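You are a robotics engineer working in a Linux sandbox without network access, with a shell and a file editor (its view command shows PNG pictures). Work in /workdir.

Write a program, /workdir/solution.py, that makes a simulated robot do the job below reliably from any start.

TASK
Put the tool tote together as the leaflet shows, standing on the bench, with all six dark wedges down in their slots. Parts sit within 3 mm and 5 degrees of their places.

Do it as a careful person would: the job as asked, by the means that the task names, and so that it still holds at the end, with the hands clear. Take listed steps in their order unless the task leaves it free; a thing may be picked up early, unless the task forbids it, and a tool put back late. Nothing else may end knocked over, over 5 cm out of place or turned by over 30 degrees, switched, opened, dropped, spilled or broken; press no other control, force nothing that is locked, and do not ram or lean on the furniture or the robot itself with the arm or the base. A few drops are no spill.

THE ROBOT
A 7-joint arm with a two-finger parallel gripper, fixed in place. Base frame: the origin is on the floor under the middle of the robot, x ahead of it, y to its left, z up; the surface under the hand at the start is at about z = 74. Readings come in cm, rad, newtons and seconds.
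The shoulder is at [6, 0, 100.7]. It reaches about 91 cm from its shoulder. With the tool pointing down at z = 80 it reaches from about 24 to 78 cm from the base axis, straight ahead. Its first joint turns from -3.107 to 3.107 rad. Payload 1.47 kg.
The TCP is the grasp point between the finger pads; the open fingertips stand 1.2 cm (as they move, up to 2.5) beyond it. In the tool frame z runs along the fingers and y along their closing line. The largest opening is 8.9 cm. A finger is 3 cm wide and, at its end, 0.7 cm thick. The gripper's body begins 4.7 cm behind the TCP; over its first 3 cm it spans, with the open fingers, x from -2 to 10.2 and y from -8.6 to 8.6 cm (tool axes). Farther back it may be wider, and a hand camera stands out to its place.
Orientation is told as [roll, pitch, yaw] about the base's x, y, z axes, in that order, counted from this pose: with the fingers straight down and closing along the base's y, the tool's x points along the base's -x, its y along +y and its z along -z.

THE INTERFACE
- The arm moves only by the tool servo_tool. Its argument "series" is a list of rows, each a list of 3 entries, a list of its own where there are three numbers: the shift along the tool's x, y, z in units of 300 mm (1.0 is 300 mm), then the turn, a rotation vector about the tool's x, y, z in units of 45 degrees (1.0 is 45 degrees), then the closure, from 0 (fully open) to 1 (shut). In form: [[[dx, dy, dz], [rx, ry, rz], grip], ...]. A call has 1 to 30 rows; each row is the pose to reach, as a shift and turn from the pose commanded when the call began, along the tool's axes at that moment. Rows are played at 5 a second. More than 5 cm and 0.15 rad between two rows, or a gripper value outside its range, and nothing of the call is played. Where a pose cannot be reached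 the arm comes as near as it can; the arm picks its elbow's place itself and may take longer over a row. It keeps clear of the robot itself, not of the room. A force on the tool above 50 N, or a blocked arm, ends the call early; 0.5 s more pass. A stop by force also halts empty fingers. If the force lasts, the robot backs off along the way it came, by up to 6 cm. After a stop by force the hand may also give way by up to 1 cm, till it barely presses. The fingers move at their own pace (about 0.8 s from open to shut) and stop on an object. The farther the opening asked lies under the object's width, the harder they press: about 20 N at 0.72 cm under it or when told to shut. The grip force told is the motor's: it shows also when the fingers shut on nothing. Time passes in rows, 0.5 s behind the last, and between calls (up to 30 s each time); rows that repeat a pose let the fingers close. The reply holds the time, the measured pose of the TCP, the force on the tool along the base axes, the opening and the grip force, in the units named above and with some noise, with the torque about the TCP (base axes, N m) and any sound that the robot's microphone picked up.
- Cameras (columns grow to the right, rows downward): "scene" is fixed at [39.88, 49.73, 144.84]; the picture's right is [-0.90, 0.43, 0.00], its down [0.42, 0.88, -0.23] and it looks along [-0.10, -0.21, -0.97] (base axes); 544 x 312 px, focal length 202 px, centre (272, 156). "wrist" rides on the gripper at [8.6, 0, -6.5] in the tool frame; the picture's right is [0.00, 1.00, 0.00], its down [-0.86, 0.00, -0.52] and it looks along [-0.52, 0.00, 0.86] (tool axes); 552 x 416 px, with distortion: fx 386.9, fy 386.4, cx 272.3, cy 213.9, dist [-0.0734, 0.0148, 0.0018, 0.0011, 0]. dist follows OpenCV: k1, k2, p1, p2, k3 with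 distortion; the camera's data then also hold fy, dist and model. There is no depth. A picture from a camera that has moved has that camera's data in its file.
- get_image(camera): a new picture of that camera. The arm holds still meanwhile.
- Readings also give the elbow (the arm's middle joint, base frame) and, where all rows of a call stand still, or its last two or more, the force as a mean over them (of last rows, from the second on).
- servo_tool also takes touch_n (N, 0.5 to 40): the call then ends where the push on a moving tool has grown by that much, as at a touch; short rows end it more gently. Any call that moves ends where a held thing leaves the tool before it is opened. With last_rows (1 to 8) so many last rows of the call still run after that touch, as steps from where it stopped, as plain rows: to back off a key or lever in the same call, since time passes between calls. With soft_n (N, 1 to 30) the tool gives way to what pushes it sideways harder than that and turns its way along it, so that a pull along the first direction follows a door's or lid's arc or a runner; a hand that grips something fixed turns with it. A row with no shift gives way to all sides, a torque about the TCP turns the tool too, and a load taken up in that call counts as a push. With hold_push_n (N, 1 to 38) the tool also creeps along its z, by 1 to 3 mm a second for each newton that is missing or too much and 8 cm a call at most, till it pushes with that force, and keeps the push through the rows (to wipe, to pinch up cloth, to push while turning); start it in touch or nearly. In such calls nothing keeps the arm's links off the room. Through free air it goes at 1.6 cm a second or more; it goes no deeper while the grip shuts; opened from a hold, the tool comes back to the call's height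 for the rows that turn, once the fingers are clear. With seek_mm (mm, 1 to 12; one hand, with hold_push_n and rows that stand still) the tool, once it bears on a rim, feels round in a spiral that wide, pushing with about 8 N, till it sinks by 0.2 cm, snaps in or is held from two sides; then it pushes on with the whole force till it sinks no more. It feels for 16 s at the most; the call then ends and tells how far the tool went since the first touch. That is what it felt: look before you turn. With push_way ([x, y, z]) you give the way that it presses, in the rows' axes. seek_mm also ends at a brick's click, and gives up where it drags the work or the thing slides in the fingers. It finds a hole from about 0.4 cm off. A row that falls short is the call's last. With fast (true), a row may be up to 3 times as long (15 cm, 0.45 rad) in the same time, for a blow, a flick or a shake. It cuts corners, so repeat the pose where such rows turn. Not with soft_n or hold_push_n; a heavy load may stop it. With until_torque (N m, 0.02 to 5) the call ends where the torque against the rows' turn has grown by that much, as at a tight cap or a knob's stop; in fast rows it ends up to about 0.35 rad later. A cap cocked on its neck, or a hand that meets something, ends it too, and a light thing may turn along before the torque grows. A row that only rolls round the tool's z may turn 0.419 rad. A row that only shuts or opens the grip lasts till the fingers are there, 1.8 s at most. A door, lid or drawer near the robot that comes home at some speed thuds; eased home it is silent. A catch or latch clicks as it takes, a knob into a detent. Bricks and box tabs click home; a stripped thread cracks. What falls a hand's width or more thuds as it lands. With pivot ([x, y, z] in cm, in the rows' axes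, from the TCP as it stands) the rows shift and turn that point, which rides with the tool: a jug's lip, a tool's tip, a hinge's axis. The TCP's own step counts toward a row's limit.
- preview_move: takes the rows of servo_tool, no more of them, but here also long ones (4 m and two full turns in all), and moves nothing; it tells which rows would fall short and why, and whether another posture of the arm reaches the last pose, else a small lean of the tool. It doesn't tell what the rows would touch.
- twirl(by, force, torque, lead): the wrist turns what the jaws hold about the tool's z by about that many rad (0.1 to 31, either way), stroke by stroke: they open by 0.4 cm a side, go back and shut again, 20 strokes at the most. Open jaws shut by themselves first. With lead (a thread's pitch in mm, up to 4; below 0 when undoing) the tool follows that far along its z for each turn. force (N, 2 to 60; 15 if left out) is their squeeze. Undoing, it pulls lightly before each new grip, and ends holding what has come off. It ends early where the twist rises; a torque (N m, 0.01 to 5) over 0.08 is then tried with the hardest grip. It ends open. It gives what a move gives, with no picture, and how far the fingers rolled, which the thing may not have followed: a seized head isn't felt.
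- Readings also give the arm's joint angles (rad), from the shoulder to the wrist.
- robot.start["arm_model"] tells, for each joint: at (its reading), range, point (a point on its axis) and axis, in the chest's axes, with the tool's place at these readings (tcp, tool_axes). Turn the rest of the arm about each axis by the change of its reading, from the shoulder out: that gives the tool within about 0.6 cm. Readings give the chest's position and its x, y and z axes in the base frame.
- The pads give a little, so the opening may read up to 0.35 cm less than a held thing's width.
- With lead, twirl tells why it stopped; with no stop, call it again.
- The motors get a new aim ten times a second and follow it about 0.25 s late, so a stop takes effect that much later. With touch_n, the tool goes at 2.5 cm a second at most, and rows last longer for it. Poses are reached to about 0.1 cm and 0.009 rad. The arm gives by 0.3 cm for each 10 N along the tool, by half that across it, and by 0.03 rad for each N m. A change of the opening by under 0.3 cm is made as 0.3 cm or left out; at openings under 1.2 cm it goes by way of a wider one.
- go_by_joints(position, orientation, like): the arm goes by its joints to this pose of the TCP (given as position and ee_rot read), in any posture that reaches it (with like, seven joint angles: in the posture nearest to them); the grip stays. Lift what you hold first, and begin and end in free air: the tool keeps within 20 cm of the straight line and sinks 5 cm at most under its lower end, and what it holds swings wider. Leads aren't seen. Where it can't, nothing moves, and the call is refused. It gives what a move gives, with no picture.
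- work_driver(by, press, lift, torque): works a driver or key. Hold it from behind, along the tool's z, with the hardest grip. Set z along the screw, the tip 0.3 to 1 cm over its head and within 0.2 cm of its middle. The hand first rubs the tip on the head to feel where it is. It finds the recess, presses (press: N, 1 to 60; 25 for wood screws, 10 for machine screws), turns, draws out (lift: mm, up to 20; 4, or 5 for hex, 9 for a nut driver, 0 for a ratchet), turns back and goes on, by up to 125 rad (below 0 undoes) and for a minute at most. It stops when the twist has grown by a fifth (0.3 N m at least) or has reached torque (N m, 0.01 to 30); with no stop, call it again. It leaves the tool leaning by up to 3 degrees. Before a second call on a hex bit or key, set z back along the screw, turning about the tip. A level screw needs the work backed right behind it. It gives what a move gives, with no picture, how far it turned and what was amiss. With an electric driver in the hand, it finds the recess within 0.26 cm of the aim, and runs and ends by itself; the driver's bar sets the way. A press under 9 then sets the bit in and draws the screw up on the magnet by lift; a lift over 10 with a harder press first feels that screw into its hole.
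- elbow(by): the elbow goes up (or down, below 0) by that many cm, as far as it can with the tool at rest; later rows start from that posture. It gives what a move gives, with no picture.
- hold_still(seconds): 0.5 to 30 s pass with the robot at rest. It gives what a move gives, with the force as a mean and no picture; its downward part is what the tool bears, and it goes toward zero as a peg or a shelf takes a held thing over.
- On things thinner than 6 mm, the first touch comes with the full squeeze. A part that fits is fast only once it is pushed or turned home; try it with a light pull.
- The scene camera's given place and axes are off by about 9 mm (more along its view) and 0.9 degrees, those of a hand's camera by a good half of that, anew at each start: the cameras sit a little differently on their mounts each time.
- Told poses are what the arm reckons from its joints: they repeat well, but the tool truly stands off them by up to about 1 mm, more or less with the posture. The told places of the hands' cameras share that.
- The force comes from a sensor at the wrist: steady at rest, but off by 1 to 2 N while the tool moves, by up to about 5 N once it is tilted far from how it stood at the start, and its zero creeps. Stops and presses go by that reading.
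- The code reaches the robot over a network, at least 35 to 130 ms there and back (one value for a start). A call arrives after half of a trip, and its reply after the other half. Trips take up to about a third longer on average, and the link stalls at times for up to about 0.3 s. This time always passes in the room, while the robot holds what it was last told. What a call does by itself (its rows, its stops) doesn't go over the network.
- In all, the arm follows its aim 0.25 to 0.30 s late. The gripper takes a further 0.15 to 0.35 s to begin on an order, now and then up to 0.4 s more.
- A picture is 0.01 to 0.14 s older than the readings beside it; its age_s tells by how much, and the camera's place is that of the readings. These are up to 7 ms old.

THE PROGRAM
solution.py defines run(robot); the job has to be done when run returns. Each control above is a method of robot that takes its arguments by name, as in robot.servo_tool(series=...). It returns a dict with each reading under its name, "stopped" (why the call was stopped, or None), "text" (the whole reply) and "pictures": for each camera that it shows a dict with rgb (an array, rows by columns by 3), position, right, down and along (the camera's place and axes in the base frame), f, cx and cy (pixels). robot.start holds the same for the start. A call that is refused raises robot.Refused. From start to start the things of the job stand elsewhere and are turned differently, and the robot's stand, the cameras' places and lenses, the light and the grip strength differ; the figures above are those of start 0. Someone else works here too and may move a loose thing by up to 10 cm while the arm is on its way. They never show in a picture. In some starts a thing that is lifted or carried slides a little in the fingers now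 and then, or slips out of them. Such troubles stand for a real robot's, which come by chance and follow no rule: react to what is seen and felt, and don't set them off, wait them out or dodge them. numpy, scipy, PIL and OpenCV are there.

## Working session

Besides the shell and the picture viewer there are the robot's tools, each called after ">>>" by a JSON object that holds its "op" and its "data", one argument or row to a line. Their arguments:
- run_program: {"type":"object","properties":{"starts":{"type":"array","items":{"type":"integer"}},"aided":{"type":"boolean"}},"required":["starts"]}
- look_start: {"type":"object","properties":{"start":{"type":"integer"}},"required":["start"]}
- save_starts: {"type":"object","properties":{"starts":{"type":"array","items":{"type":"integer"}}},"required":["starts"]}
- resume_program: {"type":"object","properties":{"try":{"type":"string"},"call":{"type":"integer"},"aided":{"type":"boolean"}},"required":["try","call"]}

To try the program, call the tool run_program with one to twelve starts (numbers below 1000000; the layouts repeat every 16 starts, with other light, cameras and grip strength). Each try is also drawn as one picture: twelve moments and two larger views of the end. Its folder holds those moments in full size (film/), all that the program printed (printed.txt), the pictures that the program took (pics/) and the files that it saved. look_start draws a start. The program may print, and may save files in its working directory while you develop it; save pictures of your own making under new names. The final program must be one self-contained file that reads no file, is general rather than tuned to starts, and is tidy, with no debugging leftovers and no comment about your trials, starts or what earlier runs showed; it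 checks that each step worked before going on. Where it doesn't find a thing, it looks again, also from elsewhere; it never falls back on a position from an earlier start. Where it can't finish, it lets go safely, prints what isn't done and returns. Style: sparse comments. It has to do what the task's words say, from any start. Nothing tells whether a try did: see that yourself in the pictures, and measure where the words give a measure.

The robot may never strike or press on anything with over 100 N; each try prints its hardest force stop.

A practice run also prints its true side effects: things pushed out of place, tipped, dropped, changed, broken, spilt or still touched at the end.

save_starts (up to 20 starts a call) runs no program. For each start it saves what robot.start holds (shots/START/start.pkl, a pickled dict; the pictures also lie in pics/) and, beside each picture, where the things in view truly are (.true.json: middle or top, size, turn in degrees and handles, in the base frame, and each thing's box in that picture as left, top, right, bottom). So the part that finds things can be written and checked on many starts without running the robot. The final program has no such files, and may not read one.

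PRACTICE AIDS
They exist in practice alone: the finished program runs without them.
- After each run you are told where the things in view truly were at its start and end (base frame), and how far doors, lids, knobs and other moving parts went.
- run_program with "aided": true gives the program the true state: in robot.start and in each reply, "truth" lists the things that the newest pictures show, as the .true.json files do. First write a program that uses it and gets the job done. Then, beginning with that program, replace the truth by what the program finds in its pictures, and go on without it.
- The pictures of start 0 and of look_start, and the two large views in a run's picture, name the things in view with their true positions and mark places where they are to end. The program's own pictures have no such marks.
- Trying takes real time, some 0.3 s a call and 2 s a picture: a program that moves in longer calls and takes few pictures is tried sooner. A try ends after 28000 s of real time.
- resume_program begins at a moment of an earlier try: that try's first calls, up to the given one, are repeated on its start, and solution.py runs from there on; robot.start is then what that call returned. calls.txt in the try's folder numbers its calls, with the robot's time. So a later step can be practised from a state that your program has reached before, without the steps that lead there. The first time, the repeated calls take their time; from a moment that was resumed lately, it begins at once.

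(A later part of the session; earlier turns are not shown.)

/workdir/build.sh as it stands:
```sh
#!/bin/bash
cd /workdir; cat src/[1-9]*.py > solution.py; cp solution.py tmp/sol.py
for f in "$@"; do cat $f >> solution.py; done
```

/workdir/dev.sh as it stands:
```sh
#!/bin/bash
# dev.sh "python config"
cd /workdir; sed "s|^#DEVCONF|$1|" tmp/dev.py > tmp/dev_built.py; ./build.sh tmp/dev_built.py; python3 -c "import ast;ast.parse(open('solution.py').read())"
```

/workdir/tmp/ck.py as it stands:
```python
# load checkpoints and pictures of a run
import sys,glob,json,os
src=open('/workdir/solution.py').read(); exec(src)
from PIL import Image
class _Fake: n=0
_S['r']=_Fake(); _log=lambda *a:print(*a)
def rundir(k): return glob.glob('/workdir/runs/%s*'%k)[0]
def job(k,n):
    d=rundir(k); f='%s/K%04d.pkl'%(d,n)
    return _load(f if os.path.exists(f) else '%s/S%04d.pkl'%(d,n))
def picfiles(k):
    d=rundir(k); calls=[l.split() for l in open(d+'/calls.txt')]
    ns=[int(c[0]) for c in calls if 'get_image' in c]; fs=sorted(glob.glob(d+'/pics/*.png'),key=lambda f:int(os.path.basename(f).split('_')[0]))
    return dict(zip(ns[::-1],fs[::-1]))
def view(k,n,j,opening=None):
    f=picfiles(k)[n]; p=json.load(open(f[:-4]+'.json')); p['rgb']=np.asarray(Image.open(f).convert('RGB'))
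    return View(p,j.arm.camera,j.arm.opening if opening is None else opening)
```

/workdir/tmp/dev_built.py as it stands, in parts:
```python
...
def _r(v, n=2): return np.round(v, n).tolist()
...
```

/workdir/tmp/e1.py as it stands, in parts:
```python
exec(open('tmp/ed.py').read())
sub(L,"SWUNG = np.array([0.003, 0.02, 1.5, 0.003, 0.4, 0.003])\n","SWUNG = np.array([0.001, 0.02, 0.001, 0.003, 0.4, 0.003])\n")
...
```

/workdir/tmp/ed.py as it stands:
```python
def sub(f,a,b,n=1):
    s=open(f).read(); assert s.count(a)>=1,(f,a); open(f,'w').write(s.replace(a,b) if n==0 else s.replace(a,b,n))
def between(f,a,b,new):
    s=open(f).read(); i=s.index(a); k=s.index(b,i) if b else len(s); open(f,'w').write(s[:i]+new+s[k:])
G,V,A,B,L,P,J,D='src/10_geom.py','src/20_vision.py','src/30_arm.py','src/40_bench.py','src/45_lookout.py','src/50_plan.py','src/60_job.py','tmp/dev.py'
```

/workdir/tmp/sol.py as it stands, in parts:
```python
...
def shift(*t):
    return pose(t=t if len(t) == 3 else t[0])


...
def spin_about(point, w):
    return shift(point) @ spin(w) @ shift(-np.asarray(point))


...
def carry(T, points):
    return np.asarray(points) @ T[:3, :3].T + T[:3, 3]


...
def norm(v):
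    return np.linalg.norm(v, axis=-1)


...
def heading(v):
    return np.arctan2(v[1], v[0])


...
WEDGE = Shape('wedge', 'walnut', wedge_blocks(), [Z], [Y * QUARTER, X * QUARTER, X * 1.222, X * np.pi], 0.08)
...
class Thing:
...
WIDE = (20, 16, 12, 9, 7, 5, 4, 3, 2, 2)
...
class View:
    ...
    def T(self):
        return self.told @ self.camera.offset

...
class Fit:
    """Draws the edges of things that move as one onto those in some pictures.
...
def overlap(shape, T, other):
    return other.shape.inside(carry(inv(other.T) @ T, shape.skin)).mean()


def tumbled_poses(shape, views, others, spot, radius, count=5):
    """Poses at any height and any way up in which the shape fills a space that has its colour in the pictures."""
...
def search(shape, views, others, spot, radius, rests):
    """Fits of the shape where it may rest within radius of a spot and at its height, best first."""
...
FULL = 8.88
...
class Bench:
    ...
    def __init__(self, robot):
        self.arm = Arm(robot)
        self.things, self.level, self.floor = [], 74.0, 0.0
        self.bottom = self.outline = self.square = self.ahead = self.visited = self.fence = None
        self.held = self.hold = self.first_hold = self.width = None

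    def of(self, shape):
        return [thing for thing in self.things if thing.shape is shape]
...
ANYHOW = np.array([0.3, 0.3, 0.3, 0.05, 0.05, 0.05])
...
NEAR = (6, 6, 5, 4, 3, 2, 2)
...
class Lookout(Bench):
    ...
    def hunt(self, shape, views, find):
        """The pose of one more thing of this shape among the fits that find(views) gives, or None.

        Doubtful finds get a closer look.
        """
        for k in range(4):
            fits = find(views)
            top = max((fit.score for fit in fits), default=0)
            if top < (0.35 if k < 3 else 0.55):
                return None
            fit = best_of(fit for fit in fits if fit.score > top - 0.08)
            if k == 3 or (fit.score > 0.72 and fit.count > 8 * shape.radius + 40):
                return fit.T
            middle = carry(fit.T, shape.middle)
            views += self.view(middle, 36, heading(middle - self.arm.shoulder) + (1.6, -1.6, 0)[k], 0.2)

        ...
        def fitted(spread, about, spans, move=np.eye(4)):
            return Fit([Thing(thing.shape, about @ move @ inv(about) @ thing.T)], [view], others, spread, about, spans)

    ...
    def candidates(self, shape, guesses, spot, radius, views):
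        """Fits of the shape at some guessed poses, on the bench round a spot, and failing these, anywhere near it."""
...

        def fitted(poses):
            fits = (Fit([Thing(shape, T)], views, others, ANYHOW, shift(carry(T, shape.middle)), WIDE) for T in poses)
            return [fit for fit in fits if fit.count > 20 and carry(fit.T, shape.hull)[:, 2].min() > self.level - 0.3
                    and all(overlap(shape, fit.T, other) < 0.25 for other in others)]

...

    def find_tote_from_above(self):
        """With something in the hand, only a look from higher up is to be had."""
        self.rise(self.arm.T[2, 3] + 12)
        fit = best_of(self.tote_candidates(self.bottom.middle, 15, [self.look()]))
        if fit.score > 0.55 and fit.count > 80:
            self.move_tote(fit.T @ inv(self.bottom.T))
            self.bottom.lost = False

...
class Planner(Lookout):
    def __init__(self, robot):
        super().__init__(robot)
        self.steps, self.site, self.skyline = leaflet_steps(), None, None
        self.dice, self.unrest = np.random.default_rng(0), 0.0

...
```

View /workdir/tmp/v.png

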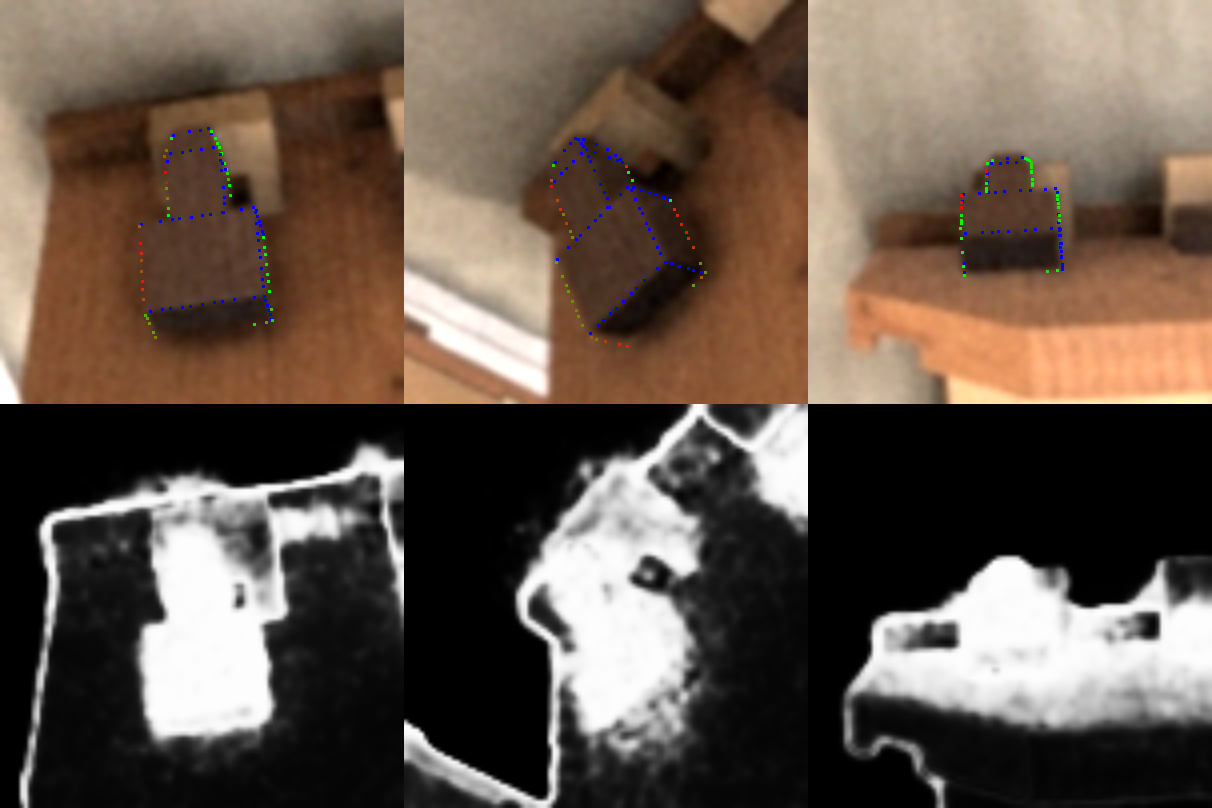

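```bash
cd /workdir && export OMP_NUM_THREADS=1 && python3 - <<'E'
exec(open('tmp/ed.py').read())
between(L,"        def fitted(poses):\n            fits = (Fit([Thing(shape, T)]","    def find_tote_from_above",'''        def fitted(poses, spans=WIDE):
            fits = (Fit([Thing(shape, T)], views, others, ANYHOW, shift(carry(T, shape.middle)), spans) for T in poses)
            return [fit for fit in fits if fit.count > 20 and carry(fit.T, shape.hull)[:, 2].min() > self.level - 0.3
                    and all(overlap(shape, fit.T, other) < 0.25 for other in others)]

        fits = search(shape, views, others, spot, radius, shape.rests) + fitted(guesses)
        if radius < 30 and all(fit.score < 0.75 for fit in fits):
            poses = tumbled_poses(shape, views, others, spot, min(radius, 18))
            flips = [spin_about(shape.middle, np.pi * axis) for axis in (X, Y, Z) if len(shape.twins) < 4]
            fits += fitted(poses + [T @ flip for T in poses[:1] for flip in flips])
        for _ in range(3):  # in the shade colours mislead, so doubtful fits are also sought by their edges alone
            best = sorted(fits, key=lambda fit: -fit.score)[:3]
            if best and 0.35 < best[0].score < 0.65:
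                fits += fitted([fit.T @ shift(self.dice.normal(0, 0.3, 3))
                                @ spin_about(shape.middle, self.dice.normal(0, 0.5 / shape.radius, 3))
                                for fit in best * 4], NEAR)
        return fits

''')
sub(P,'''        self.dice, self.unrest = np.random.default_rng(0), 0.0''','''        self.unrest = 0.0''')
sub(B,'''        self.held = self.hold = self.first_hold = self.width = None
''','''        self.held = self.hold = self.first_hold = self.width = None
        self.dice = np.random.default_rng(0)
''')
E
./dev.sh "MAX_TROUBLE=7"; cat > tmp/a13.py <<'E'
exec(open('tmp/ck.py').read())
run='025_start215'; j=job(run,503); ns=[412, 415, 419, 422, 426, 430]
vs=[view(run,n,j,FULL) for n in ns]
for k in 3,4,5,6,3,4,5,6:
    t=time.time(); j.candidates(WEDGE,[],np.array([59.1,35.4,j.level]),15,vs[:k]); print(round(time.time()-t))
E
python3 tmp/a13.py
```

```text
  cand [(0.51, 96, [58.7, 34.7, 82.6], [-0.1, 0.1, -1.0]), (0.47, 115, [58.8, 35.1, 82.3], [-0.3, 0.2, -0.9]), (0.43, 104, [58.8, 34.9, 82.5], [-0.2, 0.1, -1.0])] cpu 4
3
  cand [(0.48, 126, [58.4, 36.3, 81.2], [-0.3, 0.1, 1.0]), (0.45, 123, [58.5, 36.3, 81.3], [0.3, -0.1, 1.0]), (0.44, 89, [58.0, 36.6, 81.2], [0.4, 0.2, 0.9])] cpu 8
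4
  cand [(0.42, 182, [58.6, 35.8, 81.8], [0.1, -0.2, -1.0]), (0.4, 181, [58.5, 36.2, 81.8], [-0.3, 0.3, -0.9]), (0.4, 193, [58.7, 35.7, 81.4], [0.1, -0.2, -1.0])] cpu 12
4
  cand [(0.7, 178, [58.6, 36.1, 80.0], [-0.4, 0.0, 0.9]), (0.66, 171, [58.6, 36.0, 80.0], [-0.5, 0.1, 0.9]), (0.57, 163, [58.6, 36.0, 80.0], [-0.5, 0.1, 0.9])] cpu 17
5
  cand [(0.45, 107, [58.9, 35.0, 82.5], [-0.3, 0.2, -0.9]), (0.45, 104, [58.8, 35.1, 82.2], [-0.2, 0.2, -1.0]), (0.41, 115, [58.8, 35.3, 82.6], [-0.3, 0.2, -0.9])] cpu 20
3
  cand [(0.48, 126, [58.4, 36.3, 81.2], [-0.3, 0.1, 1.0]), (0.45, 145, [58.7, 36.2, 81.6], [-0.6, 0.0, 0.8]), (0.45, 123, [58.5, 36.3, 81.3], [0.3, -0.1, 1.0])] cpu 23
3
  cand [(0.4, 193, [58.7, 35.7, 81.4], [0.1, -0.2, -1.0]), (0.39, 156, [58.4, 36.0, 82.1], [0.4, -0.5, -0.8]), (0.39, 137, [58.3, 35.6, 82.0], [0.2, -0.5, -0.9])] cpu 28
4
  cand [(0.45, 204, [58.4, 35.9, 80.5], [-0.1, -0.0, 1.0]), (0.44, 210, [58.4, 36.0, 80.7], [-0.1, 0.0, 1.0]), (0.43, 197, [58.4, 36.0, 80.7], [0.1, -0.0, 1.0])] cpu 33
5
```

```bash
cd /workdir && export OMP_NUM_THREADS=1 && cat > tmp/a13.py <<'E'
exec(open('tmp/ck.py').read())
run='025_start215'; j=job(run,503); ns=[412, 415, 419, 422, 426, 430]
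vs=[view(run,n,j,FULL) for n in ns]; others=[t for t in j.things if not t.lost]
true=np.array([58.63, 36.07, 80.08]); up=np.array([-0.26, 0.32, 0.91])
for k in 3,4,5,6:
    t=time.time(); P=tumbled_poses(WEDGE,vs[:k],others,np.array([59.1,35.4,j.level]),15,60)
    near=sorted((_r(norm(carry(T,WEDGE.middle)-true)+2*norm(T[:3,2]-up),1),i) for i,T in enumerate(P))[:3]
    F=[Fit([Thing(WEDGE,T)],vs[:k],others,ANYHOW,shift(carry(T,WEDGE.middle)),NEAR) for T in P]
    print(k,len(P),near,round(time.time()-t))
    for f in sorted(F,key=lambda f:-f.merit)[:4]: print('   ',F.index(f),_r(f.score),f.count,_r(f.total),_r(carry(f.T,WEDGE.middle),1),_r(f.T[:3,2],1))
E
python3 tmp/a13.py
```

```text
3 60 [(1.2, 49), (1.4, 48), (2.0, 45)] 3
    30 0.49 82 81.48 [58.8, 35.3, 82.5] [-0.0, 0.7, -0.7]
    25 0.42 107 89.67 [58.6, 35.3, 82.5] [-0.2, 0.5, -0.8]
    40 0.44 83 86.7 [59.0, 35.5, 81.9] [0.2, 0.5, -0.9]
    34 0.42 91 84.3 [58.6, 35.7, 80.7] [0.2, 0.1, -1.0]
4 60 [(0.6, 42), (0.7, 34), (0.8, 12)] 3
    10 0.52 137 125.1 [58.6, 36.0, 80.0] [0.0, 0.0, 1.0]
    47 0.47 152 132.53 [58.5, 36.1, 80.2] [0.3, 0.3, -0.9]
    25 0.44 125 114.37 [58.5, 36.0, 80.5] [-0.1, -0.1, 1.0]
    36 0.41 137 121.11 [58.1, 35.8, 81.5] [0.2, -0.1, 1.0]
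5 60 [(0.4, 2), (0.5, 15), (0.5, 24)] 4
    14 0.43 174 191.4 [58.5, 36.0, 80.5] [0.2, 0.2, -1.0]
    58 0.52 146 147.18 [58.7, 36.4, 79.8] [-0.2, 0.5, 0.8]
    9 0.44 170 153.02 [58.8, 35.9, 79.9] [-0.1, 0.1, 1.0]
    30 0.41 180 160.73 [58.6, 36.1, 80.1] [-0.1, -0.0, -1.0]
6 60 [(0.4, 43), (0.5, 5), (0.7, 2)] 4
    46 0.46 214 207.46 [58.6, 36.1, 80.1] [0.3, 0.3, -0.9]
    35 0.43 236 218.87 [58.7, 36.1, 81.8] [-0.1, 0.0, -1.0]
    14 0.48 217 179.59 [58.6, 36.2, 79.8] [0.0, -0.0, 1.0]
    40 0.41 242 210.86 [58.6, 35.9, 82.1] [0.3, 0.1, -0.9]
```

```bash
cd /workdir && export OMP_NUM_THREADS=1 && python3 - <<'E'
exec(open('tmp/ed.py').read())
sub(L,"            if top < (0.35 if k < 3 else 0.55):","            if top < (0.35 if k < 3 else 0.55 - 0.06 * self.unrest):")
sub(L,"            views += self.view(middle, 36, heading(middle - self.arm.shoulder) + (1.6, -1.6, 0)[k], 0.2)",
"""            views += self.view(middle, 22 if shape is WEDGE else 36,
                               heading(middle - self.arm.shoulder) + (1.6, -1.6, 0)[k], 0.2)""")
sub(P,'''        self.unrest = 0.0
''','')
sub(B,"        self.dice = np.random.default_rng(0)\n","        self.dice, self.unrest = np.random.default_rng(0), 0.0  # unrest grows while things go wrong\n")
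E
grep -n "itertools.product(np.arange(-7, 9)" src/40_bench.py; sed -n 1,60p tmp/t11.py
```

```text
240:        asked = np.array(list(itertools.product(np.arange(-7, 9) * np.pi / 8, (0.1, 0.32, 0.55, 0.8), (1, 1.2, 1.5))))
# offline: a part lands on a random face near its way to the tote
from t10 import *
import copy
class Done(Exception): pass
def trial(k,step,seed):
    rng=np.random.default_rng(seed); j=make(k); ins=j.insert; st={}
    def insert(seat,until):
        if seat.step==step and 't' not in st:
            t=st['t']=j.held; j.held=None; j.out.clear(); sh=t.shape; a,b=t.middle,j.place_of(seat)[:3,3]
            r=rng.integers(1,len(sh.rests)-(sh in (SIDE,DIVIDER,HANDLE)))
            for _ in range(500):
                p=a+(b-a)*rng.random()**.6+rng.normal(0,4,3); T=shift(p[0],p[1],j.level)@spin(rng.random()*6.28*Z)@sh.rests[r]
                if all(o is t or sh.gap(o.shape,inv(T)@o.T,1)>0.05 for o in j.things): break
            else: raise KeyError
            t.T=T; j.widen_fence(t.corners); j.arm.T=j.approach(seat)@inv(j.hold)@shift(0,0,-8)
            st['d']='%s r%d gap %.1f dist %.0f'%(sh.name,r,min(sh.gap(o.shape,inv(T)@o.T,9) for o in j.tote()),norm((t.middle-j.arm.shoulder)[:2])); return
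        if 't' in st and j.held is st['t']: raise Done
        ins(seat,until)
    j.insert=insert; t0=time.time(); res='FAIL'
    try: j.assemble()
    except Done: res='ok'
    except (Trouble,KeyError) as e: pass
    print(k,seed,st.get('d'),res,round(time.time()-t0),'; '.join(o for o in j.out if o[0] in 'M!')[:150],flush=True)
if __name__=='__main__':
    for s in range(int(sys.argv[1]),int(sys.argv[2])): trial(s*7%16,[0,1,2,3,4,5,1][s%7],s)
```

```bash
cd /workdir && export OMP_NUM_THREADS=1 && ./build.sh && (nohup python3 tmp/t11.py 0 70 > tmp/t11.out 2>&1 &) ; sleep 8; ./dev.sh "MAX_TROUBLE=8"; python3 -c "exec(open('solution.py').read())" && echo ok
```

```text
ok
```

>>> {"op": "run_program", "data": {
  "starts": [222,223,224,225,226,227,228,229,230,231,232,233]
}}

```text
start 222: the program ran to its end; ended at 1519 s after 782 calls; force stops 0; side effects: none; picture: runs/026_start222/film.png
truly, at the start (base frame, cm): tote bottom middle [46.8, 26.7, 76.0], turned 136.0 degrees; tote end middle [38.6, 53.4, 82.2], turned -39.0 degrees; tote end middle [61.6, 11.7, 82.2], turned 126.0 degrees; grooved side middle [30.0, 54.0, 76.7], turned 51.0 degrees; grooved side middle [68.1, 7.2, 76.7], turned 30.0 degrees; tote divider middle [14.8, 42.5, 76.0], turned 100.0 degrees; tote divider middle [51.7, 6.8, 76.0], turned 137.0 degrees; handle bar middle [56.3, 34.6, 74.8], turned 133.0 degrees; tusk wedge middle [44.1, 9.3, 76.1], turned 178.0 degrees; tusk wedge middle [29.3, 39.5, 76.1], turned -73.0 degrees; tusk wedge middle [33.6, 25.7, 76.1], turned -41.0 degrees; tusk wedge middle [17.8, 27.2, 76.1], turned -49.0 degrees; tusk wedge middle [36.3, 19.3, 76.1], turned 169.0 degrees; tusk wedge middle [43.8, 16.8, 76.1], turned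 41.0 degrees; key stand middle [32.7, 15.7, 75.4], turned -45.0 degrees
truly, at the end (base frame, cm): tote bottom middle [46.6, 26.5, 76.0], turned 136.0 degrees; tote end middle [38.9, 34.0, 82.2], turned -43.0 degrees; tote end middle [54.3, 18.9, 82.2], turned 135.0 degrees; grooved side middle [50.4, 30.7, 79.2], turned 136.0 degrees; grooved side middle [42.7, 22.4, 79.3], turned -44.0 degrees; tote divider middle [44.1, 28.9, 80.0], turned 47.0 degrees; tote divider middle [48.9, 24.1, 80.0], turned -133.0 degrees; handle bar middle [46.6, 26.5, 88.2], turned 136.0 degrees; tusk wedge middle [38.0, 34.9, 88.9], turned 136.0 degrees; tusk wedge middle [39.7, 36.8, 77.9], turned -43.0 degrees; key stand middle [32.7, 15.7, 75.4], turned -45.0 degrees; leaflet middle [69.9, 41.1, 87.3], turned -46.0 degrees
The tote is assembled.
seated 13 cpu 249

start 223: the program ran to its end; ended at 1764 s after 910 calls; force stops 0; side effects: none; picture: runs/026_start223/film.png
truly, at the start (base frame, cm): tote bottom middle [46.8, 38.0, 76.0], turned -43.0 degrees; tote end middle [32.9, 63.9, 82.2], turned -41.0 degrees; tote end middle [57.7, 23.8, 82.2], turned 136.0 degrees; grooved side middle [21.6, 59.4, 76.7], turned 46.0 degrees; grooved side middle [56.6, 12.3, 76.7], turned 59.0 degrees; tote divider middle [34.6, 78.3, 76.0], turned 177.0 degrees; tote divider middle [80.2, 24.8, 76.0], turned 65.0 degrees; handle bar middle [33.3, 33.8, 74.8], turned -47.0 degrees; tusk wedge middle [12.5, 36.4, 76.1], turned 162.0 degrees; tusk wedge middle [9.6, 52.5, 76.1], turned 51.0 degrees; tusk wedge middle [24.4, 56.6, 76.1], turned 16.0 degrees; tusk wedge middle [37.8, 54.0, 76.1], turned 4.0 degrees; tusk wedge middle [16.7, 44.3, 76.1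], turned -128.0 degrees; tusk wedge middle [69.0, 9.0, 76.1], turned -97.0 degrees; key stand middle [29.1, 26.3, 75.4], turned -45.0 degrees
truly, at the end (base frame, cm): tote bottom middle [46.5, 38.0, 76.0], turned -43.0 degrees; tote end middle [38.5, 45.3, 82.2], turned -43.0 degrees; tote end middle [54.5, 30.7, 82.2], turned 137.0 degrees; grooved side middle [50.2, 42.2, 79.3], turned 137.0 degrees; grooved side middle [42.6, 34.0, 79.3], turned -43.0 degrees; tote divider middle [43.9, 40.5, 80.0], turned 47.0 degrees; tote divider middle [48.8, 35.8, 80.0], turned 47.0 degrees; handle bar middle [46.6, 38.0, 88.2], turned -43.0 degrees; tusk wedge middle [35.8, 44.4, 77.9], turned 137.0 degrees; tusk wedge middle [37.6, 46.2, 88.9], turned 137.0 degrees; tusk wedge middle [39.3, 48.2, 77.9], turned 137.0 degrees; leaflet middle [65.2, 53.3, 87.3], turned -47.0 degrees; key stand middle [29.1, 26.3, 75.4], turned -45.0 degrees
Trying again: the wedge slipped out.
The tote is assembled.
seated 13 cpu 281

start 224: the program ran to its end; ended at 1438 s after 749 calls; force stops 0; side effects: none; picture: runs/026_start224/film.png
truly, at the start (base frame, cm): tote bottom middle [51.6, 35.4, 76.0], turned -54.0 degrees; tote end middle [37.3, 60.6, 82.2], turned -43.0 degrees; tote end middle [72.5, 29.3, 82.2], turned 135.0 degrees; grooved side middle [30.4, 65.2, 76.7], turned 42.0 degrees; grooved side middle [68.6, 17.5, 76.7], turned 48.0 degrees; tote divider middle [53.5, 48.0, 76.0], turned 138.0 degrees; tote divider middle [74.7, 8.4, 76.0], turned -147.0 degrees; handle bar middle [42.4, 28.4, 74.8], turned -50.0 degrees; tusk wedge middle [40.2, 53.1, 76.1], turned -76.0 degrees; tusk wedge middle [23.3, 46.3, 76.1], turned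 10.0 degrees; tusk wedge middle [25.9, 43.2, 76.1], turned -35.0 degrees; tusk wedge middle [54.0, 15.2, 76.1], turned 167.0 degrees; tusk wedge middle [30.5, 46.4, 76.1], turned -154.0 degrees; tusk wedge middle [57.3, 9.5, 76.1], turned 5.0 degrees; key stand middle [36.2, 26.3, 75.4], turned -45.0 degrees
truly, at the end (base frame, cm): tote bottom middle [51.4, 35.4, 76.0], turned -54.0 degrees; tote end middle [45.0, 44.1, 82.2], turned -53.0 degrees; tote end middle [57.8, 26.7, 82.2], turned 125.0 degrees; grooved side middle [46.9, 32.0, 79.3], turned -54.0 degrees; grooved side middle [55.8, 38.9, 79.2], turned 126.0 degrees; tote divider middle [49.3, 38.2, 80.0], turned 38.0 degrees; tote divider middle [53.4, 32.7, 80.0], turned -142.0 degrees; handle bar middle [51.4, 35.3, 88.2], turned 126.0 degrees; tusk wedge middle [46.3, 46.7, 77.9], turned -53.0 degrees; tusk wedge middle [58.5, 25.6, 88.9], turned -53.0 degrees; tusk wedge middle [44.2, 45.1, 88.9], turned -53.0 degrees; tusk wedge middle [42.1, 43.6, 77.9], turned 127.0 degrees; leaflet middle [64.6, 62.5, 87.3], turned -51.0 degrees; key stand middle [36.2, 26.3, 75.4], turned -45.0 degrees
Trying again: the side has slid in the fingers.
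Trying again: things have moved.
The tote is assembled.
seated 13 cpu 239

start 225: the program ran to its end; ended at 1956 s after 982 calls; force stops 0; side effects: none; picture: runs/026_start225/film.png
truly, at the start (base frame, cm): tote bottom middle [55.5, 32.8, 76.0], turned -56.0 degrees; tote end middle [44.4, 55.4, 82.2], turned -46.0 degrees; tote end middle [78.9, 22.1, 82.2], turned 137.0 degrees; grooved side middle [38.9, 56.9, 76.7], turned 41.0 degrees; grooved side middle [76.1, 8.9, 76.7], turned 42.0 degrees; tote divider middle [32.5, 57.8, 76.0], turned 39.0 degrees; tote divider middle [85.7, 5.3, 76.0], turned 48.0 degrees; handle bar middle [72.9, 23.8, 74.8], turned -136.0 degrees; tusk wedge middle [66.1, 46.4, 76.1], turned 43.0 degrees; tusk wedge middle [33.5, 42.6, 76.1], turned -71.0 degrees; tusk wedge middle [53.1, 50.2, 76.1], turned 44.0 degrees; tusk wedge middle [29.6, 33.5, 76.1], turned -119.0 degrees; tusk wedge middle [67.6, 12.7, 76.1], turned 130.0 degrees; tusk wedge middle [65.6, 38.5, 76.1], turned -12.0 degrees; key stand middle [46.8, 22.8, 75.4], turned -45.0 degrees
truly, at the end (base frame, cm): tote bottom middle [55.3, 32.7, 76.0], turned -55.0 degrees; tote end middle [49.0, 41.5, 82.2], turned -55.0 degrees; grooved side middle [59.8, 36.0, 79.3], turned 125.0 degrees; grooved side middle [50.6, 29.6, 79.3], turned -55.0 degrees; tote divider middle [53.2, 35.6, 80.0], turned 35.0 degrees; tote divider middle [57.1, 30.0, 80.0], turned -145.0 degrees; handle bar middle [55.3, 32.7, 88.2], turned -55.0 degrees; tusk wedge middle [46.2, 41.1, 77.9], turned -55.0 degrees; tusk wedge middle [50.4, 44.1, 77.9], turned -55.0 degrees; tusk wedge middle [48.3, 42.6, 88.9], turned -55.0 degrees; key stand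 middle [46.8, 22.8, 75.4], turned -45.0 degrees; leaflet middle [76.5, 57.7, 87.3], turned -48.0 degrees
The tote is assembled.
seated 13 cpu 322

start 226: the program ran to its end; ended at 1967 s after 910 calls; force stops 1, the hardest at 50 N; side effects: none; picture: runs/026_start226/film.png
truly, at the start (base frame, cm): tote bottom middle [45.6, 49.3, 76.0], turned 129.0 degrees; tote end middle [31.6, 62.6, 82.2], turned -58.0 degrees; tote end middle [65.7, 28.5, 82.2], turned 149.0 degrees; grooved side middle [24.5, 71.0, 76.7], turned 46.0 degrees; grooved side middle [72.3, 22.2, 76.7], turned 60.0 degrees; tote divider middle [17.0, 49.8, 76.0], turned 161.0 degrees; tote divider middle [78.3, 4.9, 76.0], turned -125.0 degrees; handle bar middle [41.5, 34.1, 74.8], turned -31.0 degrees; tusk wedge middle [25.3, 64.6, 76.1], turned 127.0 degrees; tusk wedge middle [29.2, 47.3, 76.1], turned -89.0 degrees; tusk wedge middle [57.5, 33.2, 76.1], turned -151.0 degrees; tusk wedge middle [25.0, 54.5, 76.1], turned 25.0 degrees; tusk wedge middle [64.2, 39.0, 76.1], turned -61.0 degrees; tusk wedge middle [54.6, 16.5, 76.1], turned -71.0 degrees; key stand middle [32.7, 29.9, 75.4], turned -45.0 degrees
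truly, at the end (base frame, cm): tote bottom middle [39.1, 38.8, 76.0], turned 134.0 degrees; tote end middle [31.7, 46.5, 82.2], turned -46.0 degrees; tote end middle [46.5, 31.0, 82.2], turned 134.0 degrees; grooved side middle [35.0, 34.9, 79.3], turned -46.0 degrees; grooved side middle [43.1, 42.6, 79.3], turned 134.0 degrees; tote divider middle [36.7, 41.2, 80.0], turned -136.0 degrees; tote divider middle [41.4, 36.3, 80.0], turned 43.0 degrees; handle bar middle [41.6, 35.6, 87.8], turned -43.0 degrees; tusk wedge middle [25.3, 64.6, 76.1], turned 127.0 degrees; tusk wedge middle [32.6, 49.3, 77.9], turned 134.0 degrees; tusk wedge middle [28.8, 45.7, 77.9], turned -46.0 degrees; tusk wedge middle [63.0, 26.8, 75.2], turned 121.0 degrees; leaflet middle [70.5, 60.1, 87.3], turned -51.0 degrees; key stand middle [32.7, 29.9, 75.4], turned -45.0 degrees
Trying again: the wedge slipped out.
Trying again: things have moved.
Trying again: the handle bar slipped out.
Trying again: a bottom is not to be seen.
Trying again: a bottom is not to be seen.
seated 2 cpu 320

start 227: the program ran to its end; ended at 2012 s after 1098 calls; force stops 0; side effects: none; picture: runs/026_start227/film.png
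truly, at the start (base frame, cm): tote bottom middle [51.1, 37.4, 76.0], turned 141.0 degrees; tote end middle [33.2, 58.0, 82.2], turned -35.0 degrees; tote end middle [67.0, 22.7, 82.2], turned 121.0 degrees; grooved side middle [24.2, 63.6, 76.7], turned 40.0 degrees; grooved side middle [75.0, 18.4, 76.7], turned 62.0 degrees; tote divider middle [9.9, 45.3, 76.0], turned 137.0 degrees; tote divider middle [47.0, 27.3, 76.0], turned -42.0 degrees; handle bar middle [37.8, 25.2, 74.8], turned -46.0 degrees; tusk wedge middle [39.3, 51.6, 76.1], turned 106.0 degrees; tusk wedge middle [54.1, 12.5, 76.1], turned -50.0 degrees; tusk wedge middle [29.6, 40.3, 76.1], turned -92.0 degrees; tusk wedge middle [36.4, 48.2, 76.1], turned 16.0 degrees; tusk wedge middle [31.0, 45.6, 76.1], turned 69.0 degrees; tusk wedge middle [47.2, 8.9, 76.1], turned -70.0 degrees; key stand middle [32.7, 22.8, 75.4], turned -45.0 degrees
truly, at the end (base frame, cm): tote bottom middle [50.7, 37.4, 76.0], turned 142.0 degrees; tote end middle [42.3, 44.1, 82.2], turned -38.0 degrees; tote end middle [59.2, 30.7, 82.2], turned 142.0 degrees; grooved side middle [54.4, 41.7, 79.3], turned 142.0 degrees; grooved side middle [47.4, 32.9, 79.3], turned -38.0 degrees; tote divider middle [48.2, 39.4, 80.0], turned 52.0 degrees; tote divider middle [53.5, 35.2, 80.0], turned -128.0 degrees; handle bar middle [50.8, 37.3, 88.2], turned -38.0 degrees; tusk wedge middle [41.4, 44.8, 88.9], turned -38.0 degrees; tusk wedge middle [39.6, 42.9, 77.9], turned -38.0 degrees; tusk wedge middle [42.8, 46.9, 77.9], turned 142.0 degrees; tusk wedge middle [60.3, 29.8, 88.9], turned -39.0 degrees; leaflet middle [62.9, 55.1, 87.3], turned -44.0 degrees; key stand middle [32.7, 22.8, 75.4], turned -45.0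 degrees
Trying again: the wedge slipped out.
Trying again: the side has slid in the fingers.
Trying again: the side does not enter.
Trying again: the divider has slid in the fingers.
The tote is assembled.
seated 13 cpu 273

start 228: the program ran to its end; ended at 1472 s after 789 calls; force stops 0; side effects: none; picture: runs/026_start228/film.png
truly, at the start (base frame, cm): tote bottom middle [43.8, 39.4, 76.0], turned -65.0 degrees; tote end middle [30.3, 53.0, 82.2], turned -47.0 degrees; tote end middle [67.0, 20.7, 82.2], turned 131.0 degrees; grooved side middle [25.3, 57.3, 76.7], turned 58.0 degrees; grooved side middle [74.0, 17.6, 76.7], turned 43.0 degrees; tote divider middle [9.0, 47.8, 76.0], turned 63.0 degrees; tote divider middle [55.0, 10.8, 76.0], turned -137.0 degrees; handle bar middle [28.1, 29.2, 74.8], turned 141.0 degrees; tusk wedge middle [13.1, 32.5, 76.1], turned 177.0 degrees; tusk wedge middle [17.6, 44.2, 76.1], turned 76.0 degrees; tusk wedge middle [30.7, 34.4, 76.1], turned 61.0 degrees; tusk wedge middle [35.6, 29.7, 76.1], turned 93.0 degrees; tusk wedge middle [45.8, 19.4, 76.1], turned -152.0 degrees; tusk wedge middle [47.8, 0.9, 76.1], turned -156.0 degrees; key stand middle [29.1, 19.2, 75.4], turned -45.0 degrees
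truly, at the end (base frame, cm): tote bottom middle [43.6, 39.1, 76.0], turned -64.0 degrees; tote end middle [38.9, 48.9, 82.2], turned -64.0 degrees; grooved side middle [48.6, 41.7, 79.3], turned 116.0 degrees; grooved side middle [38.5, 36.8, 79.3], turned -64.0 degrees; tote divider middle [42.1, 42.3, 80.0], turned 26.0 degrees; tote divider middle [45.1, 36.2, 80.0], turned -154.0 degrees; handle bar middle [43.6, 39.2, 88.2], turned 116.0 degrees; tusk wedge middle [36.1, 48.9, 77.9], turned 116.0 degrees; tusk wedge middle [38.4, 50.0, 88.9], turned 116.0 degrees; tusk wedge middle [40.7, 51.1, 77.9], turned 116.0 degrees; leaflet middle [61.1, 57.5, 87.3], turned -38.0 degrees; key stand middle [29.1, 19.2, 75.4], turned -45.0 degrees
The tote is assembled.
seated 13 cpu 232

start 229: the program ran to its end; ended at 1707 s after 861 calls; force stops 0; side effects: none; picture: runs/026_start229/film.png
truly, at the start (base frame, cm): tote bottom middle [46.0, 29.0, 76.0], turned -45.0 degrees; tote end middle [31.3, 47.1, 82.2], turned -57.0 degrees; tote end middle [62.0, 17.2, 82.2], turned 143.0 degrees; grooved side middle [22.0, 49.2, 76.7], turned 48.0 degrees; grooved side middle [74.8, 16.2, 76.7], turned 44.0 degrees; tote divider middle [17.9, 52.4, 76.0], turned 59.0 degrees; tote divider middle [63.0, -4.2, 76.0], turned 30.0 degrees; handle bar middle [37.3, 18.5, 74.8], turned -47.0 degrees; tusk wedge middle [31.0, 38.0, 76.1], turned 1.0 degrees; tusk wedge middle [45.9, 39.3, 76.1], turned 51.0 degrees; tusk wedge middle [58.4, 34.9, 76.1], turned 145.0 degrees; tusk wedge middle [15.4, 37.5, 76.1], turned 146.0 degrees; tusk wedge middle [45.9, 17.2, 76.1], turned 92.0 degrees; tusk wedge middle [54.2, 1.4, 76.1], turned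 -127.0 degrees; key stand middle [32.7, 15.7, 75.4], turned -45.0 degrees
truly, at the end (base frame, cm): tote bottom middle [45.3, 29.1, 76.0], turned -46.0 degrees; tote end middle [37.8, 36.9, 82.2], turned -46.0 degrees; tote end middle [52.7, 21.3, 82.2], turned 134.0 degrees; grooved side middle [41.1, 25.3, 79.3], turned -46.0 degrees; grooved side middle [49.2, 33.1, 79.3], turned 134.0 degrees; tote divider middle [42.9, 31.7, 80.0], turned 44.0 degrees; tote divider middle [47.5, 26.8, 80.0], turned 44.0 degrees; handle bar middle [45.2, 29.1, 88.2], turned -46.0 degrees; tusk wedge middle [35.0, 36.1, 77.9], turned 134.0 degrees; tusk wedge middle [38.8, 39.7, 77.9], turned -46.0 degrees; tusk wedge middle [53.6, 20.4, 88.9], turned -46.0 degrees; tusk wedge middle [36.9, 37.9, 88.9], turned -46.0 degrees; leaflet middle [63.3, 54.5, 87.3], turned -44.0 degrees; key stand middle [32.7, 15.7, 75.4], turned -45.0 degrees
The tote is assembled.
seated 13 cpu 289

start 230: the program ran to its end; ended at 1617 s after 835 calls; force stops 0; side effects: none; picture: runs/026_start230/film.png
truly, at the start (base frame, cm): tote bottom middle [47.2, 5.7, 76.0], turned -91.0 degrees; tote end middle [55.4, 27.7, 82.2], turned -77.0 degrees; tote end middle [56.8, -15.5, 82.2], turned 96.0 degrees; grooved side middle [49.3, 35.7, 76.7], turned 1.0 degrees; grooved side middle [38.9, -29.5, 76.7], turned -9.0 degrees; tote divider middle [56.3, 3.4, 76.0], turned 82.0 degrees; tote divider middle [71.4, -31.3, 76.0], turned 35.0 degrees; handle bar middle [36.8, -0.7, 74.8], turned -90.0 degrees; tusk wedge middle [31.8, 33.1, 76.1], turned 127.0 degrees; tusk wedge middle [24.6, -2.7, 76.1], turned 43.0 degrees; tusk wedge middle [58.7, 12.5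, 76.1], turned -35.0 degrees; tusk wedge middle [39.1, 24.6, 76.1], turned 142.0 degrees; tusk wedge middle [32.4, 27.1, 76.1], turned 64.0 degrees; tusk wedge middle [41.0, -15.1, 76.1], turned 135.0 degrees; key stand middle [29.2, 3.0, 75.4], turned -90.0 degrees
truly, at the end (base frame, cm): tote bottom middle [47.2, 5.6, 76.0], turned -90.0 degrees; tote end middle [47.2, 16.5, 82.2], turned -91.0 degrees; tote end middle [47.1, -5.2, 82.2], turned 90.0 degrees; grooved side middle [52.8, 5.6, 79.3], turned 90.0 degrees; grooved side middle [41.5, 5.5, 79.3], turned -90.0 degrees; tote divider middle [47.2, 2.1, 80.0], turned 0.0 degrees; tote divider middle [47.2, 8.9, 80.0], turned 0.0 degrees; handle bar middle [47.2, 5.6, 88.2], turned -90.0 degrees; tusk wedge middle [47.2, 17.8, 88.9], turned 89.0 degrees; tusk wedge middle [44.7, 17.8, 77.9], turned 89.0 degrees; leaflet middle [74.4, 13.3, 87.3], turned -91.0 degrees; key stand middle [29.2, 3.0, 75.4], turned -90.0 degrees
The tote is assembled.
seated 13 cpu 231

start 231: the program ran to its end; ended at 1776 s after 923 calls; force stops 0; side effects: none; picture: runs/026_start231/film.png
truly, at the start (base frame, cm): tote bottom middle [49.3, 42.3, 76.0], turned -49.0 degrees; tote end middle [24.8, 57.6, 82.2], turned -38.0 degrees; tote end middle [70.0, 31.7, 82.2], turned 139.0 degrees; grooved side middle [28.4, 69.8, 76.7], turned 44.0 degrees; grooved side middle [74.3, 26.5, 76.7], turned 57.0 degrees; tote divider middle [35.5, 43.4, 76.0], turned -40.0 degrees; tote divider middle [60.2, 17.6, 76.0], turned -69.0 degrees; handle bar middle [32.9, 31.8, 74.8], turned -46.0 degrees; tusk wedge middle [26.7, 44.2, 76.1], turned -58.0 degrees; tusk wedge middle [19.6, 44.8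, 76.1], turned 128.0 degrees; tusk wedge middle [9.8, 57.5, 76.1], turned -118.0 degrees; tusk wedge middle [46.9, 30.6, 76.1], turned 16.0 degrees; tusk wedge middle [40.2, 33.4, 76.1], turned -48.0 degrees; tusk wedge middle [49.8, 15.6, 76.1], turned 12.0 degrees; key stand middle [29.1, 26.3, 75.4], turned -45.0 degrees
truly, at the end (base frame, cm): tote bottom middle [48.8, 42.8, 76.0], turned -50.0 degrees; tote end middle [41.8, 51.0, 82.2], turned -50.0 degrees; grooved side middle [44.4, 39.2, 79.3], turned -50.0 degrees; grooved side middle [53.0, 46.5, 79.3], turned 130.0 degrees; tote divider middle [46.5, 45.4, 80.0], turned 40.0 degrees; tote divider middle [50.9, 40.3, 80.0], turned -140.0 degrees; handle bar middle [48.8, 42.7, 88.2], turned -50.0 degrees; tusk wedge middle [39.0, 50.3, 77.9], turned -50.0 degrees; tusk wedge middle [43.0, 53.7, 77.9], turned 130.0 degrees; tusk wedge middle [41.0, 52.0, 88.9], turned -50.0 degrees; leaflet middle [60.5, 58.2, 87.3], turned -45.0 degrees; key stand middle [29.1, 26.3, 75.4], turned -45.0 degrees
Trying again: the handle bar sticks.
Trying again: the wedge slipped out.
The tote is assembled.
seated 13 cpu 323

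start 232: the program ran to its end; ended at 1798 s after 888 calls; force stops 0; side effects: none; picture: runs/026_start232/film.png
truly, at the start (base frame, cm): tote bottom middle [51.7, 41.2, 76.0], turned 110.0 degrees; tote end middle [36.0, 53.1, 82.2], turned -47.0 degrees; tote end middle [72.7, 21.8, 82.2], turned 135.0 degrees; grooved side middle [33.9, 59.7, 76.7], turned 50.0 degrees; grooved side middle [72.3, 13.2, 76.7], turned 43.0 degrees; tote divider middle [28.3, 61.6, 76.0], turned -154.0 degrees; tote divider middle [70.6, 0.0, 76.0], turned -88.0 degrees; handle bar middle [46.4, 24.8, 74.8], turned -50.0 degrees; tusk wedge middle [55.1, 9.4, 76.1], turned -169.0 degrees; tusk wedge middle [61.8, 12.3, 76.1], turned -22.0 degrees; tusk wedge middle [60.4, 19.1, 76.1], turned -146.0 degrees; tusk wedge middle [57.4, 4.0, 76.1], turned -135.0 degrees; tusk wedge middle [74.0, 8.1, 76.1], turned 73.0 degrees
truly, at the end (base frame, cm): tote bottom middle [51.1, 41.0, 76.0], turned 127.0 degrees; tote end middle [44.6, 49.7, 82.2], turned -53.0 degrees; grooved side middle [55.5, 44.5, 79.3], turned 127.0 degrees; grooved side middle [46.5, 37.8, 79.3], turned -53.0 degrees; tote divider middle [49.0, 43.9, 80.0], turned -143.0 degrees; tote divider middle [53.0, 38.4, 80.0], turned -143.0 degrees; handle bar middle [51.1, 41.0, 88.2], turned -53.0 degrees; tusk wedge middle [43.8, 50.7, 88.9], turned 127.0 degrees; leaflet middle [77.5, 49.4, 87.3], turned -40.0 degrees; key stand middle [39.7, 22.8, 75.4], turned -45.0 degrees
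The tote is assembled.
seated 13 cpu 251

start 233: the program ran to its end; ended at 1927 s after 853 calls; force stops 1, the hardest at 62 N; side effects: none; picture: runs/026_start233/film.png
truly, at the start (base frame, cm): tote bottom middle [53.1, -9.2, 76.0], turned 117.0 degrees; tote end middle [51.0, 15.3, 82.2], turned -89.0 degrees; tote end middle [51.0, -30.4, 82.2], turned 108.0 degrees; grooved side middle [38.1, 23.0, 76.7], turned -4.0 degrees; grooved side middle [54.0, -39.4, 76.7], turned -1.0 degrees; tote divider middle [47.5, 9.4, 76.0], turned 14.0 degrees; tote divider middle [50.8, -43.9, 76.0], turned 16.0 degrees; handle bar middle [38.6, -20.0, 74.8], turned -91.0 degrees; tusk wedge middle [32.8, 15.0, 76.1], turned -46.0 degrees; tusk wedge middle [39.1, 9.6, 76.1], turned 137.0 degrees; tusk wedge middle [28.5, -35.9, 76.1], turned 124.0 degrees; tusk wedge middle [34.1, -18.4, 76.1], turned -144.0 degrees; tusk wedge middle [34.3, 10.5, 76.1], turned 82.0 degrees; tusk wedge middle [35.5, -44.8, 76.1], turned -35.0 degrees; key stand middle [29.2, -7.0, 75.4], turned -90.0 degrees; leaflet middle [77.9, -10.4, 87.3], turned -91.0 degrees
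truly, at the end (base frame, cm): tote bottom middle [39.6, -10.5, 76.0], turned 99.0 degrees; tote end middle [37.9, 0.1, 82.2], turned -81.0 degrees; tote end middle [41.3, -21.3, 82.2], turned 99.0 degrees; grooved side middle [34.1, -11.4, 79.3], turned -81.0 degrees; grooved side middle [45.1, -9.7, 79.3], turned 99.0 degrees; tote divider middle [39.0, -7.2, 80.0], turned 9.0 degrees; tote divider middle [40.1, -14.0, 80.0], turned 9.0 degrees; handle bar middle [39.0, -6.9, 87.8], turned 99.0 degrees; tusk wedge middle [38.9, -22.9, 77.9], turned 99.0 degrees; tusk wedge middle [44.1, -22.1, 77.9], turned 99.0 degrees; tusk wedge middle [35.5, -44.8, 76.1], turned -35.0 degrees; leaflet middle [77.9, -10.4, 87.3], turned -91.0 degrees
Trying again: the handle bar slipped out.
Trying again: a bottom is not to be seen.
Trying again: a bottom is not to be seen.
Trying again: a bottom is not to be seen.
seated 2 cpu 313
```

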